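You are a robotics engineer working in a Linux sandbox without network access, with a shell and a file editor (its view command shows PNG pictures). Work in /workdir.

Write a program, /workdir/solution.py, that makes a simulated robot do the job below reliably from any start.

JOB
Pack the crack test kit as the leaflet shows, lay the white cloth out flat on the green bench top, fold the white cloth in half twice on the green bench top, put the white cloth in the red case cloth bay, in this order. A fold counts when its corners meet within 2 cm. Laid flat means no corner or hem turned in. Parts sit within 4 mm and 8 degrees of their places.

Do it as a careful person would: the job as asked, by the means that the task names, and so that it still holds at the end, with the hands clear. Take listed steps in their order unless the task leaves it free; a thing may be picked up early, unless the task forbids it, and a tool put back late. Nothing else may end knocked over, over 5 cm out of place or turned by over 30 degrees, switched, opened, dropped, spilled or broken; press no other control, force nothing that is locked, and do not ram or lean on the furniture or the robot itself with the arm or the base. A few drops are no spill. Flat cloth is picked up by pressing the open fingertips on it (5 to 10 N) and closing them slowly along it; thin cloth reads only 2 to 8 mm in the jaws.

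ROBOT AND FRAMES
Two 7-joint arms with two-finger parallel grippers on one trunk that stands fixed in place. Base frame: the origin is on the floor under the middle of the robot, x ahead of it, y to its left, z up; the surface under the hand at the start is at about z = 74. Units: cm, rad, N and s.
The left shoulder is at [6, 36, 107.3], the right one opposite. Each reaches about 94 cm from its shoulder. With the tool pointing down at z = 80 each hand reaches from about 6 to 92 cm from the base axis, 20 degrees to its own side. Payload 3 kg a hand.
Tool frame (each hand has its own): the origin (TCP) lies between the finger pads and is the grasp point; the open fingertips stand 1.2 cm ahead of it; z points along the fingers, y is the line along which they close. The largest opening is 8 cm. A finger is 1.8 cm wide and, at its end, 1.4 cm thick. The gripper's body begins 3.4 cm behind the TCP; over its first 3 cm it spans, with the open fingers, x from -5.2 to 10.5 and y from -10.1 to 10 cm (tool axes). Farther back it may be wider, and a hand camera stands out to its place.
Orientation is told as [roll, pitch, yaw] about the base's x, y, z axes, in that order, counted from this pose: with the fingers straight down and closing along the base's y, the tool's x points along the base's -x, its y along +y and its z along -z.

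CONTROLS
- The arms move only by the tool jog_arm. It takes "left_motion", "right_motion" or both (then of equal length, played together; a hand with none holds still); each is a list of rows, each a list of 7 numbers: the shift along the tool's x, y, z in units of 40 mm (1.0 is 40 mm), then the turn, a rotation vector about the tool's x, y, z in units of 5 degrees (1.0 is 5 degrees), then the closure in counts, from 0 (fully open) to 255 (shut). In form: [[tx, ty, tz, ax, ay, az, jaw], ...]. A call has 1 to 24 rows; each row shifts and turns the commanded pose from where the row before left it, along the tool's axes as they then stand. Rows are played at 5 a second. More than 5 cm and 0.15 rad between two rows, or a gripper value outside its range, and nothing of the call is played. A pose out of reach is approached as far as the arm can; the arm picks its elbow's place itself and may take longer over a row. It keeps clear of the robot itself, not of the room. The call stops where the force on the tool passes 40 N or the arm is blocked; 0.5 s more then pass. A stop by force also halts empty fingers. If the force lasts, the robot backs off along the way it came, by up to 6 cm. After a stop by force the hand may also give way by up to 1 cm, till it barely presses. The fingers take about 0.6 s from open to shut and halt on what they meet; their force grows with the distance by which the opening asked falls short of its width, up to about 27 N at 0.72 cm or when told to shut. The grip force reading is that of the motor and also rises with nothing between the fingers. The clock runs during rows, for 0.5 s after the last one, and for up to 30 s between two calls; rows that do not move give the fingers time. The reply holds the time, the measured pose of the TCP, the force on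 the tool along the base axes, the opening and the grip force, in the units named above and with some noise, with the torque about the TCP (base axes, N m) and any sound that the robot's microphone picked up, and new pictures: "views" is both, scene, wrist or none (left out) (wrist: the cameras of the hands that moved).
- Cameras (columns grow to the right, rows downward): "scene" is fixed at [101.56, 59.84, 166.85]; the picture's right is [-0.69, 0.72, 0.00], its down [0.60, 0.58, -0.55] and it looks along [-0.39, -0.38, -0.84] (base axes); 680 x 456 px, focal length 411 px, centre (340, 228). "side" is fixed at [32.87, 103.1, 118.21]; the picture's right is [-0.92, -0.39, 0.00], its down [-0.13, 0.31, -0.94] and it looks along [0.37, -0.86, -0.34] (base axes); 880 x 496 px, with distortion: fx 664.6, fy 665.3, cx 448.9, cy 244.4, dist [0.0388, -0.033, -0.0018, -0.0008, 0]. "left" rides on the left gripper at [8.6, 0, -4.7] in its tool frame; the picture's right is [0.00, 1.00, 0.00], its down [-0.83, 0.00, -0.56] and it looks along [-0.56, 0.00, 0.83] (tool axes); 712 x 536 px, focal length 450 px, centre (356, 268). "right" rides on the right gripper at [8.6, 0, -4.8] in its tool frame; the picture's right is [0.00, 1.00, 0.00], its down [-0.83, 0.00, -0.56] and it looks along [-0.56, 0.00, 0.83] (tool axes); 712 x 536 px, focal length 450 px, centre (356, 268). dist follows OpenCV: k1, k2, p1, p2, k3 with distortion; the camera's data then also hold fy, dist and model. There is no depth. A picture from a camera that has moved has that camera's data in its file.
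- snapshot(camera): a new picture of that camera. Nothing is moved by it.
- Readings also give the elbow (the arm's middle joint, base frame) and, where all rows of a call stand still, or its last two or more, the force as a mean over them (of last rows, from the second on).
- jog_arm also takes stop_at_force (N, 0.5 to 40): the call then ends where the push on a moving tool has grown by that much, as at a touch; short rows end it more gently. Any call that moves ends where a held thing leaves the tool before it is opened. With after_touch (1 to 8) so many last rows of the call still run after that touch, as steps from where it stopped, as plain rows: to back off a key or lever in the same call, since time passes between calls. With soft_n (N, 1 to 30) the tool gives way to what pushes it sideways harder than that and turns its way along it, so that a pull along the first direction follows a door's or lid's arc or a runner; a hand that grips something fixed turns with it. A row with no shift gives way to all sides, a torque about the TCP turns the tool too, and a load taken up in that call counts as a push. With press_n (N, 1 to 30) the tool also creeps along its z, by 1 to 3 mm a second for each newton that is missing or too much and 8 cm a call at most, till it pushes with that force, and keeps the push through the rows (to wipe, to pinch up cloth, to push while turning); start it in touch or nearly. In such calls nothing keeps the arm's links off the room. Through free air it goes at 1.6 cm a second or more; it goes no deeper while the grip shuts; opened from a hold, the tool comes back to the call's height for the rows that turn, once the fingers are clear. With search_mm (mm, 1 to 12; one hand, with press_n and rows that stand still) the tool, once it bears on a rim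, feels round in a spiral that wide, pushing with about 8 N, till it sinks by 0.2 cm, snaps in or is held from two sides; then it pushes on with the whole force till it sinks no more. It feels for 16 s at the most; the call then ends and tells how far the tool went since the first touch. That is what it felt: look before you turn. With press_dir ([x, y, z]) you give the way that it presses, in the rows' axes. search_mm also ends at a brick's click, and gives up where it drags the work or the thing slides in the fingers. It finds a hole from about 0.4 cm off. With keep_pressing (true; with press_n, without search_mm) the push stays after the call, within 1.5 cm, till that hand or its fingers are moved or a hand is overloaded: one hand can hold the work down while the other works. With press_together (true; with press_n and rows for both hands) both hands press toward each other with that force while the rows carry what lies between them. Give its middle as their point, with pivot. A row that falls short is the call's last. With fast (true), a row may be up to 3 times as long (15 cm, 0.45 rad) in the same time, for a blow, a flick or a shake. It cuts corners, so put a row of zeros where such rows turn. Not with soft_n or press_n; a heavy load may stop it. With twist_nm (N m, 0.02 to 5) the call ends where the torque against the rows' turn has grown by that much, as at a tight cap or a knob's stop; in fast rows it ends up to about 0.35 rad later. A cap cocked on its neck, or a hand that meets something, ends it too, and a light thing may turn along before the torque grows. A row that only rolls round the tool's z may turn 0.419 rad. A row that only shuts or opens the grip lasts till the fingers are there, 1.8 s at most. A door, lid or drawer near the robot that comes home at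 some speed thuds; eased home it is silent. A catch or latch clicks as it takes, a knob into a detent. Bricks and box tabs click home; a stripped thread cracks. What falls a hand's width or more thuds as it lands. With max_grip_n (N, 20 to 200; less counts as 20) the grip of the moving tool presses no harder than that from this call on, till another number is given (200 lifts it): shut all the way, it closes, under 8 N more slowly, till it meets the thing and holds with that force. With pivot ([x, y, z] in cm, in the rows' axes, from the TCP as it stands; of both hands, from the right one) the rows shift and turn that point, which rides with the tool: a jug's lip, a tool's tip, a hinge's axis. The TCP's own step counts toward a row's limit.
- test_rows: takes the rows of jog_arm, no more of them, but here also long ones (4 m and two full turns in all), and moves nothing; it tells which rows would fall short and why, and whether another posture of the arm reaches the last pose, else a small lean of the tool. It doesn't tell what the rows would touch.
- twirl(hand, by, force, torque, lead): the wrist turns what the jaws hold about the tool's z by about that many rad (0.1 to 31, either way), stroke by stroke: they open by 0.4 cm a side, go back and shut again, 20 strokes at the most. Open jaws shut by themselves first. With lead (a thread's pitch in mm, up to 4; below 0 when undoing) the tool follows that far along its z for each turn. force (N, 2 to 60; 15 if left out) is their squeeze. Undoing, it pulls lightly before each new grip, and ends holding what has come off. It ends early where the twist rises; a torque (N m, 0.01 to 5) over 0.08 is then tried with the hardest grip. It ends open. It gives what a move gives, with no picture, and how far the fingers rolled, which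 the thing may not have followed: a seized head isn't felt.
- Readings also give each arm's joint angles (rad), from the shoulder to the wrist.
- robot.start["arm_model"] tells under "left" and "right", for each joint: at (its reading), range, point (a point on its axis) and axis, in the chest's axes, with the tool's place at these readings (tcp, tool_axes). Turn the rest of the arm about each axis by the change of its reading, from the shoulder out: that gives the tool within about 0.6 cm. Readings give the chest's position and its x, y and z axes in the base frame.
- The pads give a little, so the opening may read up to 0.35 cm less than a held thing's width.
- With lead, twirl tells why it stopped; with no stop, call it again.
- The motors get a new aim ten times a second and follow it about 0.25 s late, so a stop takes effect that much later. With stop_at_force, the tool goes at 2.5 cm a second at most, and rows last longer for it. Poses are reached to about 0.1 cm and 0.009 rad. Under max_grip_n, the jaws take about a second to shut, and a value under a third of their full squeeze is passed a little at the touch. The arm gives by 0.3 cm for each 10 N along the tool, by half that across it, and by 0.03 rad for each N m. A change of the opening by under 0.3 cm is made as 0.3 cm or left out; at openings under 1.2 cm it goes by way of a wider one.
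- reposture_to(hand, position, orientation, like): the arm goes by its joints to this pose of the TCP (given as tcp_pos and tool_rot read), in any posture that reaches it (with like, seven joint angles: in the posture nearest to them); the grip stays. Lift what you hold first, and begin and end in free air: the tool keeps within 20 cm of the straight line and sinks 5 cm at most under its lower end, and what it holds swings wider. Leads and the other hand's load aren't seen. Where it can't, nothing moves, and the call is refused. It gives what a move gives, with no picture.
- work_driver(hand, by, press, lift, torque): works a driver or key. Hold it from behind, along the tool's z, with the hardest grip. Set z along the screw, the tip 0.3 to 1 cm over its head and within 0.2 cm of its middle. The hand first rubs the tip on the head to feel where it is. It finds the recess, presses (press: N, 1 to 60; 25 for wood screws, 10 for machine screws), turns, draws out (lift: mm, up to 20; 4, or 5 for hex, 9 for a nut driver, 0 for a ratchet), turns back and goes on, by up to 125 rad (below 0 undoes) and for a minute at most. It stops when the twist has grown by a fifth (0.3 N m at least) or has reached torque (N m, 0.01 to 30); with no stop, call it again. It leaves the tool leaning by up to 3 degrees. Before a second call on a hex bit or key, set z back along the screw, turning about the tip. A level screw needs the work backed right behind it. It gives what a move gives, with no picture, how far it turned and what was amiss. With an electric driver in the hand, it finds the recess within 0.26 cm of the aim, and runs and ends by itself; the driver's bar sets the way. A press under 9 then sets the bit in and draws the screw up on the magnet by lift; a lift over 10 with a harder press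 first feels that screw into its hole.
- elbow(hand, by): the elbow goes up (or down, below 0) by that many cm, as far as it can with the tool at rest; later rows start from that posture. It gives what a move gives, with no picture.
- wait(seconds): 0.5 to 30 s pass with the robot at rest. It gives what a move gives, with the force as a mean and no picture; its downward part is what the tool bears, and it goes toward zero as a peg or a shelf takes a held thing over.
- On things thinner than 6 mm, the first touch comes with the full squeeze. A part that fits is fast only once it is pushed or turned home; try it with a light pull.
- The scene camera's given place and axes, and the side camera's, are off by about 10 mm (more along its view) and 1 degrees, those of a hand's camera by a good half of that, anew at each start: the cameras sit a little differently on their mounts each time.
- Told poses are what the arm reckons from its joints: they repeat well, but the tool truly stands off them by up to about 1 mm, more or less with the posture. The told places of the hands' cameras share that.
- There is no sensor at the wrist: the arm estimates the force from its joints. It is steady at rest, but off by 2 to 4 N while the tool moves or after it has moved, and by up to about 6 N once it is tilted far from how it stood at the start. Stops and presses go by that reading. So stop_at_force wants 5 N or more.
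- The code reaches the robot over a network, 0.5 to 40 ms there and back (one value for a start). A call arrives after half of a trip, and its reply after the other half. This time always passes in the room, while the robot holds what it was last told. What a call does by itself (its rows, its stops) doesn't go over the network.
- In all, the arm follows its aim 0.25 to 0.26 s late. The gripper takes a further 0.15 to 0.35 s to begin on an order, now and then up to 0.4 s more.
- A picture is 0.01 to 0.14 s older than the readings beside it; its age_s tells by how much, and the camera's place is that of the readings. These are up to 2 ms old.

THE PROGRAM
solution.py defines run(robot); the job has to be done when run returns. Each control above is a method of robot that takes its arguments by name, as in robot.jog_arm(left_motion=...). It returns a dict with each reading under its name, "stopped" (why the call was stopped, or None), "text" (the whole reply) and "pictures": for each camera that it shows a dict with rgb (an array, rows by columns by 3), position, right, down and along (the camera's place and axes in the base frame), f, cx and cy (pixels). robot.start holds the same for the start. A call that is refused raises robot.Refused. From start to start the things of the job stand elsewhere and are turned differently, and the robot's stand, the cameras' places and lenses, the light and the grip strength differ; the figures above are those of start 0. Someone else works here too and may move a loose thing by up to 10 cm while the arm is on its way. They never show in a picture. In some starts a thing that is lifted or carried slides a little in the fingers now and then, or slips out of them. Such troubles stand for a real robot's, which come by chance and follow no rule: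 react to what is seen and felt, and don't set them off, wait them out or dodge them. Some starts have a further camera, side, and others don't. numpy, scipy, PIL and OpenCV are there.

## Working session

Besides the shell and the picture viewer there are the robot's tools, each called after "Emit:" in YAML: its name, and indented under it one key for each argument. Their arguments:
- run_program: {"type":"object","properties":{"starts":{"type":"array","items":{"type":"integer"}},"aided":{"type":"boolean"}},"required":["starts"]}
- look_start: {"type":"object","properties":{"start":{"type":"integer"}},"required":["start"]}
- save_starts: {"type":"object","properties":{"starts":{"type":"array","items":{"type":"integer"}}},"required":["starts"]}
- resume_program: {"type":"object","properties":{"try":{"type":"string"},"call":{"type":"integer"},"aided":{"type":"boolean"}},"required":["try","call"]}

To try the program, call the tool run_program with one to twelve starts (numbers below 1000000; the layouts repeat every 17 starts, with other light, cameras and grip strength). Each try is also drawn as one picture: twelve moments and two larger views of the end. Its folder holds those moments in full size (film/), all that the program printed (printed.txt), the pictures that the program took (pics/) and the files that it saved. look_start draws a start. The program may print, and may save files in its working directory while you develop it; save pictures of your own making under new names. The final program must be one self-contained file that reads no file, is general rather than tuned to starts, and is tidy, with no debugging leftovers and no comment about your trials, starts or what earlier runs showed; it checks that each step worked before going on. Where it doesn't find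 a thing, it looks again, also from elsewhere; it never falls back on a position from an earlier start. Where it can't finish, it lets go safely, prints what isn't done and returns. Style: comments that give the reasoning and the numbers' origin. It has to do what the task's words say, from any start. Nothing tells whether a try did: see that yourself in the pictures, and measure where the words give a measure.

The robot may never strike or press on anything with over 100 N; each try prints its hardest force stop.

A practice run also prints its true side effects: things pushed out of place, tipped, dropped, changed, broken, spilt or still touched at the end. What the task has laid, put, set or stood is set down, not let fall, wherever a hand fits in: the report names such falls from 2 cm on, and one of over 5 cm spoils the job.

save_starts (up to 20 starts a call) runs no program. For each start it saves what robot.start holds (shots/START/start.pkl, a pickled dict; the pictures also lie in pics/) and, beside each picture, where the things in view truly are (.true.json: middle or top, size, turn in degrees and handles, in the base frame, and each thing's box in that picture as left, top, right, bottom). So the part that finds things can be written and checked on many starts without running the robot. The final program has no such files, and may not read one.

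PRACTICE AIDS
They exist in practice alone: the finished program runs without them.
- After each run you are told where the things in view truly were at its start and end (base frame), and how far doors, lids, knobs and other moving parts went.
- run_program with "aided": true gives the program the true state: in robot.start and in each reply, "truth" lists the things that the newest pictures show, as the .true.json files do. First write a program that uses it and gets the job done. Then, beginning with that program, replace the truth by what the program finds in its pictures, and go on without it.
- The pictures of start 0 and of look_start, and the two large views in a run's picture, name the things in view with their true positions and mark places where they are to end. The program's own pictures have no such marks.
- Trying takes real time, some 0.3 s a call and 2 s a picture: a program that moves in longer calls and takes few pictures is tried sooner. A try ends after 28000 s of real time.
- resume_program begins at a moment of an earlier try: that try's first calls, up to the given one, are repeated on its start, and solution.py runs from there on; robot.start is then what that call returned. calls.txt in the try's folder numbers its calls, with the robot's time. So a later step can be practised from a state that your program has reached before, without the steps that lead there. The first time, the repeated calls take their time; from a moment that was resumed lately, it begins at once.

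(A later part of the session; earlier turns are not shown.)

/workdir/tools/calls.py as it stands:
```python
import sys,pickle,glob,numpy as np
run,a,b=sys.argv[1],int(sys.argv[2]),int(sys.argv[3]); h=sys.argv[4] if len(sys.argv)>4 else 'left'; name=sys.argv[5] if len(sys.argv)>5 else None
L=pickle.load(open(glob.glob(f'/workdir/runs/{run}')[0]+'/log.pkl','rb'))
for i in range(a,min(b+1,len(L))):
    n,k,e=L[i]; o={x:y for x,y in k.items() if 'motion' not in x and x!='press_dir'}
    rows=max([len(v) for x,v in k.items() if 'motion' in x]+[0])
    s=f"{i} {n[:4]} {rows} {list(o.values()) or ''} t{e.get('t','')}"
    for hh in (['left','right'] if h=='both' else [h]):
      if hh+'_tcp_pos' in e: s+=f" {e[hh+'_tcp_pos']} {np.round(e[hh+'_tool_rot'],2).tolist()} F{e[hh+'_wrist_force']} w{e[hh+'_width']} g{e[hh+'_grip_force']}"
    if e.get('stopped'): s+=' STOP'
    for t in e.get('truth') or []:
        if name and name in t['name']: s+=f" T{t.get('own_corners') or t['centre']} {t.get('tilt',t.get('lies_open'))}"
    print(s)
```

```bash
cd /workdir && wc -l dev/*.py
```

```text
    45 dev/base.py
    23 dev/e_fold1.py
    33 dev/e_lay.py
    27 dev/e_mid.py
    38 dev/e_wipe.py
    27 dev/e_xfold.py
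    47 dev/geom.py
    12 dev/logs.py
   159 dev/m1_motion.py
   112 dev/m2_room.py
   168 dev/m3_vision.py
   315 dev/m4_things.py
   146 dev/m5_place.py
   263 dev/m6_pack.py
   109 dev/m7_sheet.py
   389 dev/m8_cloth.py
    21 dev/o1.py
    16 dev/o2.py
    29 dev/o3.py
    43 dev/o4.py
    31 dev/o5.py
    25 dev/o6.py
    47 dev/off.py
    35 dev/offcal.py
    22 dev/t1.py
    13 dev/t2.py
    57 dev/t_log.py
    32 dev/t_pack.py
    98 dev/t_pack2.py
    92 dev/t_util.py
    15 dev/test_plan.py
    17 dev/x1.py
    46 dev/x_util.py
  2552 total
```

```bash
cd /workdir && cat dev/x_util.py dev/x1.py && python3 tools/calls.py 048_start2 11 62 both
```

```text
np.set_printoptions(precision=1, suppress=True, linewidth=200)
def truth(A, cam=None):
    if cam: LOG.snapshot(camera=cam)
    return np.array(LOG.T['white cloth']['own_corners'])
def say(A, tag, cam=None):
    c = truth(A, cam); t = LOG.T['white cloth']
    print(len(LOG.log) - 1, tag, 'w', A.width('left'), A.width('right'), 'g', round(A.reply['left_grip_force']), round(A.reply['right_grip_force']), ' '.join(x + str(v) for x, v in zip('ABCD', c)), t['lies_open'], t['top_z'], (A.reply['stopped'] or '')[:90]); return c
def bare(robot, cx, cy):
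    w = Workplace(robot); w.case = Case(np.array([cx, cy]), 0.0); w.near_edge = cx - 21.3; w.unknown = []
    w.pockets = dict(zip(('white can', 'red can', 'blue can'), Case.CAN_POCKETS), **Case.SMALL_POCKETS)
    w.parts = {k.name: w.home(k) for k in KINDS}
    w.leaflet = [Column(w.case.xy((30, 4)), BENCH_Z + 26.5, (10.0, 22.0))]
    return w
def touch(w, poses, force):
    A = w.arms
    for h in reversed(HANDS):
        if h in poses and np.linalg.norm(A.aim[h].p[:2] - poses[h].p[:2]) > 6: w.travel(h, poses[h].at_height(HOVER_Z))
    A.play({h: [q.at_height(TOUCH_Z + 2.6)] for h, q in poses.items()})
    A.play({h: [q.at_height(TOUCH_Z + 0.6)] for h, q in poses.items()}, step=0.7)
    A.play({h: [A.aim[h]] * 13 for h in poses}, press_n=force)
def shut(w, hands, force, to=0.0):
    A = w.arms
    for _ in range(3):
        g0 = max(A.aim[h].gap for h in hands); gaps = list(np.arange(g0 - 0.5, max(to, 1.2) + 0.2, -1.0)) + [to] * (2 if to == 0 else 1)
        s = A.play({h: [A.aim[h].but(gap=min(g, A.aim[h].gap)) for g in gaps] for h in hands}, press_n=force)
        if not s or '40 N' in s: return s
        for h in hands: A.aim[h] = A.aim[h].but(gap=A.width(h))
def unpinch(w, poses):
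    A = w.arms
    A.play({h: [q.at_height(TOUCH_Z + .2).but(gap=0.0)] for h, q in poses.items()}, step=0.7)
    A.play({h: [A.aim[h].but(gap=s * q.gap) for s in (0, 0, 0, 0, 0, 0.5, 1)] for h, q in poses.items()}, press_n=7)
    A.play({h: [A.aim[h].at_height(79)] for h in poses})
def drag(w, hand, pose, shift, turn):
    A = w.arms; w.park(OTHER[hand]); touch(w, {hand: pose}, 6); s = A.aim[hand]
    A.move(hand, s.but(p=s.p + at(shift, 0), yaw=s.yaw + turn), step=1.0, turn=0.1, press_n=6); withdraw(w, [hand])
def align_strip(w, to):
    """A,B on top; A,D near. Turns the strip along x, crease on the left"""
    A = w.arms; c = truth(A, 'right')[:, :2]; u = unit(c[1] + c[2] - c[0] - c[3]); mid = c.mean(0) + 9.25 * left_of(u); a = bearing_of(u)
    drag(w, 'right', Pose(at(mid, TOUCH_Z), a + math.pi / 2), to - mid, -a)
    w.look_at('right', to, 44, 0.0); return say(A, 'aligned', 'right')
def end_poses(c, far, d, gap, lean=0.0, z=TOUCH_Z, ins=(1.7, 1.7)):
    c = c[:, :2]; u = unit(c[1] + c[2] - c[0] - c[3]); v = left_of(u); way = 1 if far else -1
    pair = c[[1, 2]] if far else c[[0, 3]]
    end = pair.mean(0); mid = end + (18.5 - ins[0] + ins[1]) / 2 * v - way * d * u
    return {h: q.but(gap=gap) for h, q in facing(mid, z, 18.5 - sum(ins), bearing_of(u), -way * lean).items()}, mid, bearing_of(u)
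@logged
def run(robot):
    w = bare(robot, 55.5, 30); A = w.arms
    c = align_strip(w, np.array([59., -10]))
    for d, gap, lean, force in [(2.9, 3.6, 0, 10), (2.1, 4.6, .055, 10), (2.6, 4.6, .03, 14), (4.62, 5.4, 0, 14)]:
        c = truth(A); P, mid, ang = end_poses(c, True, d, gap, lean)
        touch(w, P, force); shut(w, HANDS, force); say(A, 'shut %s' % ((d, gap),))
        A.play({h: [A.aim[h].at_height(79.5).but(gap=0.0)] for h in HANDS}, step=1); robot.snapshot(camera='left'); up = say(A, 'up', 'right')
        if min(map(A.width, HANDS)) > .1 and up[[1, 2], 2].min() > 75.5: break
        unpinch(w, P); say(A, 'back', 'right')
    near = c[[0, 3], :2].mean(0); u = heading(ang); leg = 4.62 if d > 4 else 2.31
    hinge = near + 18.5 * u + (18.5 / 2) * left_of(u); r = 18.5 - 2 * leg - .3
    way = [(14, 8), (8, 12), (0, 13)] + [(-r * math.cos(a), r * math.sin(a)) for a in (1.1, .6, .25)] + [(-r, .9)]
    A.play({h: [facing(hinge + x * u, 75.2 + z, 15.1, ang)[h] for x, z in way] for h in HANDS}, step=1.3)
    robot.snapshot(camera='left'); robot.snapshot(camera='side'); say(A, 'over', 'right')
    A.play({h: [A.aim[h].but(gap=8.0)] * 2 for h in HANDS}); robot.snapshot(camera='left'); say(A, 'open', 'right')
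    withdraw(w, HANDS); w.look_at('right', hinge - 9 * u, 34, 0.0); say(A, 'done', 'right')
11 jog_ 14  t262.1 [35.94, 52.02, 109.83] [-0.0, 0.0, 0.0] F[-1.3, -1.1, 1.6] w8.0 g0.1 [74.57, -17.9, 88.02] [-0.0, -0.0, 1.55] F[-1.3, -0.5, 1.2] w3.59 g0.1
12 jog_ 22  t266.6 [71.5, 1.91, 99.62] [0.04, -0.03, -1.46] F[-0.1, -0.5, 0.9] w3.8 g0.0 [74.61, -17.88, 88.05] [-0.01, -0.0, 1.55] F[0.0, 0.6, 0.7] w3.59 g0.0
13 jog_ 6  t267.5 [71.67, 1.86, 98.71] [0.04, -0.03, -1.46] F[0.1, -0.2, 0.7] w3.8 g0.1 [74.56, -17.94, 86.32] [-0.0, -0.0, 1.55] F[-1.5, 0.1, 0.4] w3.59 g0.0
14 jog_ 24  t268.4 [71.86, 1.81, 98.11] [0.04, -0.03, -1.46] F[0.3, -0.7, 0.3] w3.8 g0.0 [74.58, -17.91, 85.7] [-0.0, -0.0, 1.55] F[-1.1, -0.5, 1.6] w3.59 g0.1
15 jog_ 13 [10] t271.5 [72.0, 1.76, 93.44] [0.04, -0.03, -1.46] F[-0.3, -1.3, 1.0] w3.8 g0.0 [74.65, -17.91, 81.83] [-0.0, -0.0, 1.55] F[0.1, 0.9, 1.1] w3.59 g0.0
16 jog_ 5 [10] t273.4 [72.06, 1.66, 92.07] [0.04, -0.03, -1.46] F[-1.3, 0.2, 0.7] w0.0 g15.6 [74.64, -17.87, 80.64] [-0.0, -0.0, 1.55] F[-1.3, -0.5, 0.2] w0.0 g16.3
17 jog_ 13  t276.6 [72.13, 1.61, 79.54] [0.04, -0.03, -1.46] F[-0.3, -0.9, 1.8] w0.0 g15.8 [74.63, -17.92, 79.45] [-0.0, -0.0, 1.55] F[-0.3, -1.4, 1.6] w0.0 g15.9
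18 snap 0 ['left'] t
19 snap 0 ['right'] t
20 jog_ 10  t277.4 [72.11, 1.61, 79.53] [0.04, -0.03, -1.46] F[-0.2, -0.7, 1.6] w0.0 g15.5 [74.63, -17.86, 79.16] [-0.0, -0.0, 1.55] F[-0.3, -1.7, 1.6] w0.0 g15.5
21 jog_ 7 [7] t278.7 [72.04, 1.7, 79.01] [0.04, -0.03, -1.46] F[-0.5, -0.5, 2.1] w0.0 g15.8 [74.66, -17.89, 78.33] [-0.0, -0.0, 1.55] F[0.2, -0.2, 1.5] w0.0 g15.1
22 jog_ 1  t279.9 [72.04, 1.6, 79.01] [0.04, -0.03, -1.46] F[-0.4, -0.5, 1.5] w3.59 g0.1 [74.63, -17.9, 78.95] [-0.0, -0.0, 1.55] F[-1.2, 0.6, 1.7] w3.59 g0.1
23 snap 0 ['right'] t
24 jog_ 2  t281.2 [72.05, 1.61, 79.01] [0.04, -0.03, -1.46] F[-0.5, -0.3, 1.4] w4.1 g0.0 [74.92, -17.98, 78.52] [0.02, -0.0, 1.55] F[-1.2, -0.7, 0.9] w4.1 g0.1
25 jog_ 10  t282.4 [72.06, 1.62, 78.93] [0.04, -0.03, -1.46] F[-0.4, -0.2, 1.4] w3.7 g0.1 [74.92, -17.98, 78.35] [0.02, -0.0, 1.55] F[-0.6, -0.5, 0.6] w4.1 g0.0
26 jog_ 13 [10] t283.3 [72.06, 1.61, 78.49] [0.04, -0.03, -1.46] F[-0.2, 0.2, 1.9] w3.7 g0.0 [74.98, -17.95, 77.58] [0.02, -0.0, 1.55] F[0.0, 0.2, 1.0] w4.1 g0.0
27 jog_ 5 [10] t286.4 [72.02, 1.64, 78.16] [0.04, -0.03, -1.46] F[-0.1, 0.3, 1.8] w0.0 g15.3 [74.95, -17.96, 75.55] [0.03, 0.0, 1.55] F[-1.2, -0.3, 7.6] w0.0 g15.9
28 jog_ 4  t287.7 [72.07, 1.66, 79.48] [0.04, -0.03, -1.46] F[-0.3, -1.3, 2.3] w0.0 g15.6 [74.91, -17.99, 79.23] [0.03, 0.0, 1.55] F[-1.6, -2.5, 0.1] w0.0 g15.5
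29 snap 0 ['left'] t
30 snap 0 ['right'] t
31 jog_ 10  t288.7 [72.16, 1.54, 79.34] [0.04, -0.04, -1.47] F[-0.5, -0.9, 1.7] w0.0 g15.9 [74.9, -17.95, 78.86] [0.03, 0.0, 1.55] F[-1.1, -1.0, 0.6] w0.0 g15.5
32 jog_ 7 [7] t289.8 [72.15, 1.52, 78.85] [0.04, -0.04, -1.47] F[-0.7, -0.3, 1.6] w0.0 g15.5 [74.9, -17.97, 78.07] [0.03, 0.0, 1.55] F[-1.4, 0.1, 1.5] w0.0 g16.2
33 jog_ 1  t291.0 [72.16, 1.48, 79.04] [0.05, -0.04, -1.47] F[-1.1, -0.9, 0.8] w4.64 g0.0 [74.94, -18.04, 78.96] [0.03, -0.0, 1.55] F[-1.0, -0.7, 1.3] w4.62 g0.1
34 snap 0 ['right'] t
35 jog_ 2  t291.8 [72.15, 1.5, 79.04] [0.05, -0.04, -1.47] F[-1.1, -0.9, 0.9] w4.64 g0.1 [74.9, -18.03, 78.52] [0.03, -0.0, 1.55] F[0.1, -0.6, 1.8] w4.62 g0.1
36 jog_ 9  t292.5 [72.16, 1.49, 79.04] [0.05, -0.04, -1.47] F[-1.1, -1.0, 0.9] w4.64 g0.0 [74.91, -18.03, 78.24] [0.03, -0.0, 1.55] F[-0.2, -0.4, 0.9] w4.62 g0.0
37 jog_ 13 [14] t293.2 [72.15, 1.49, 78.56] [0.04, -0.04, -1.47] F[-0.8, -0.8, 1.6] w4.64 g0.1 [74.93, -18.03, 77.74] [0.03, -0.0, 1.55] F[0.4, -0.6, 0.5] w4.62 g0.0
38 jog_ 5 [14] t294.3 [72.17, 1.52, 78.35] [0.05, -0.04, -1.47] F[-0.7, -1.2, 1.3] w4.12 g0.0 [74.9, -17.94, 76.23] [0.03, -0.0, 1.55] F[-0.7, -1.2, 0.6] w4.12 g0.1
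39 jog_ 4  t295.6 [72.18, 1.54, 79.22] [0.05, -0.04, -1.47] F[-0.1, -1.3, 1.1] w0.0 g10.3 [74.84, -17.97, 79.55] [0.03, -0.0, 1.55] F[-0.9, -0.2, 1.2] w0.0 g11.1
40 snap 0 ['left'] t
41 snap 0 ['right'] t
42 jog_ 10  t296.5 [72.22, 1.54, 79.16] [0.04, -0.04, -1.47] F[1.6, -0.6, 0.2] w0.0 g10.0 [74.86, -17.97, 79.17] [0.03, -0.0, 1.55] F[-1.2, -0.7, 0.0] w0.0 g11.6
43 jog_ 7 [7] t297.4 [72.26, 1.57, 78.71] [0.04, -0.04, -1.47] F[0.8, -0.1, 0.9] w0.0 g10.4 [74.83, -17.97, 78.64] [0.03, -0.0, 1.55] F[-0.9, -0.8, 1.0] w0.0 g10.7
44 jog_ 1  t298.6 [72.25, 1.58, 78.97] [0.04, -0.04, -1.47] F[0.0, -0.1, 0.4] w4.6 g0.1 [74.85, -17.97, 78.9] [0.03, -0.0, 1.55] F[0.7, -0.8, 1.3] w4.62 g0.2
45 snap 0 ['right'] t
46 jog_ 2  t299.9 [72.25, 1.59, 78.97] [0.04, -0.04, -1.47] F[0.0, -0.1, 0.5] w5.0 g0.0 [73.84, -18.03, 78.54] [0.02, -0.0, 1.55] F[-1.6, -0.3, 0.4] w5.02 g0.1
47 jog_ 8  t301.1 [72.25, 1.6, 78.97] [0.04, -0.04, -1.47] F[0.1, -0.2, 0.4] w4.69 g0.0 [73.66, -17.96, 78.21] [0.01, 0.0, 1.55] F[-0.1, -0.8, 1.0] w5.02 g0.2
48 jog_ 13 [14] t301.9 [72.22, 1.58, 78.54] [0.04, -0.04, -1.47] F[0.2, -0.3, 1.1] w4.69 g0.0 [73.69, -17.95, 77.73] [0.01, 0.0, 1.55] F[-2.0, -1.2, 0.5] w5.02 g0.1
49 jog_ 6 [14] t302.8 [72.23, 1.59, 78.18] [0.04, -0.04, -1.47] F[-0.1, 0.1, 0.9] w4.69 g0.0 [73.7, -17.95, 76.66] [0.01, 0.0, 1.55] F[-1.1, -0.5, 1.2] w4.52 g0.0
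50 jog_ 3  t304.4 [72.23, 1.58, 79.47] [0.05, -0.04, -1.47] F[-0.8, 0.5, 1.1] w0.0 g16.0 [73.69, -17.95, 79.52] [0.01, 0.0, 1.55] F[-0.3, -0.2, 0.7] w0.0 g15.3
51 snap 0 ['left'] t
52 snap 0 ['right'] t
53 jog_ 9  t305.2 [72.29, 1.53, 79.38] [0.05, -0.04, -1.47] F[-1.0, -0.1, 1.5] w0.0 g15.4 [73.62, -18.03, 79.14] [0.01, 0.0, 1.55] F[-1.2, -0.4, 1.1] w0.0 g15.4
54 jog_ 7 [7] t306.3 [72.23, 1.53, 78.91] [0.05, -0.04, -1.47] F[-0.9, -0.4, 1.4] w0.0 g16.0 [73.6, -17.99, 78.57] [0.01, 0.0, 1.55] F[-0.8, -1.3, 2.1] w0.0 g16.0
55 jog_ 1  t307.5 [72.23, 1.54, 79.05] [0.05, -0.04, -1.47] F[-0.6, -0.3, 1.4] w5.43 g0.0 [73.62, -17.99, 79.02] [0.01, 0.0, 1.55] F[0.3, -0.5, 0.6] w5.4 g0.1
56 snap 0 ['right'] t
57 jog_ 24  t309.1 [72.23, 1.54, 79.05] [0.05, -0.04, -1.47] F[-0.6, -0.4, 1.3] w4.33 g0.1 [73.39, -17.98, 79.86] [0.01, 0.0, 1.55] F[-0.7, -1.0, 0.2] w4.29 g0.1
58 snap 0 ['left'] t
59 snap 0 ['side'] t
60 snap 0 ['right'] t
61 jog_ 2  t310.5 [72.23, 1.54, 79.05] [0.05, -0.04, -1.47] F[-0.6, -0.4, 1.4] w8.0 g0.1 [73.39, -17.98, 79.86] [0.01, 0.0, 1.55] F[-0.7, -0.9, 0.2] w8.0 g0.1
62 snap 0 ['left'] t
```

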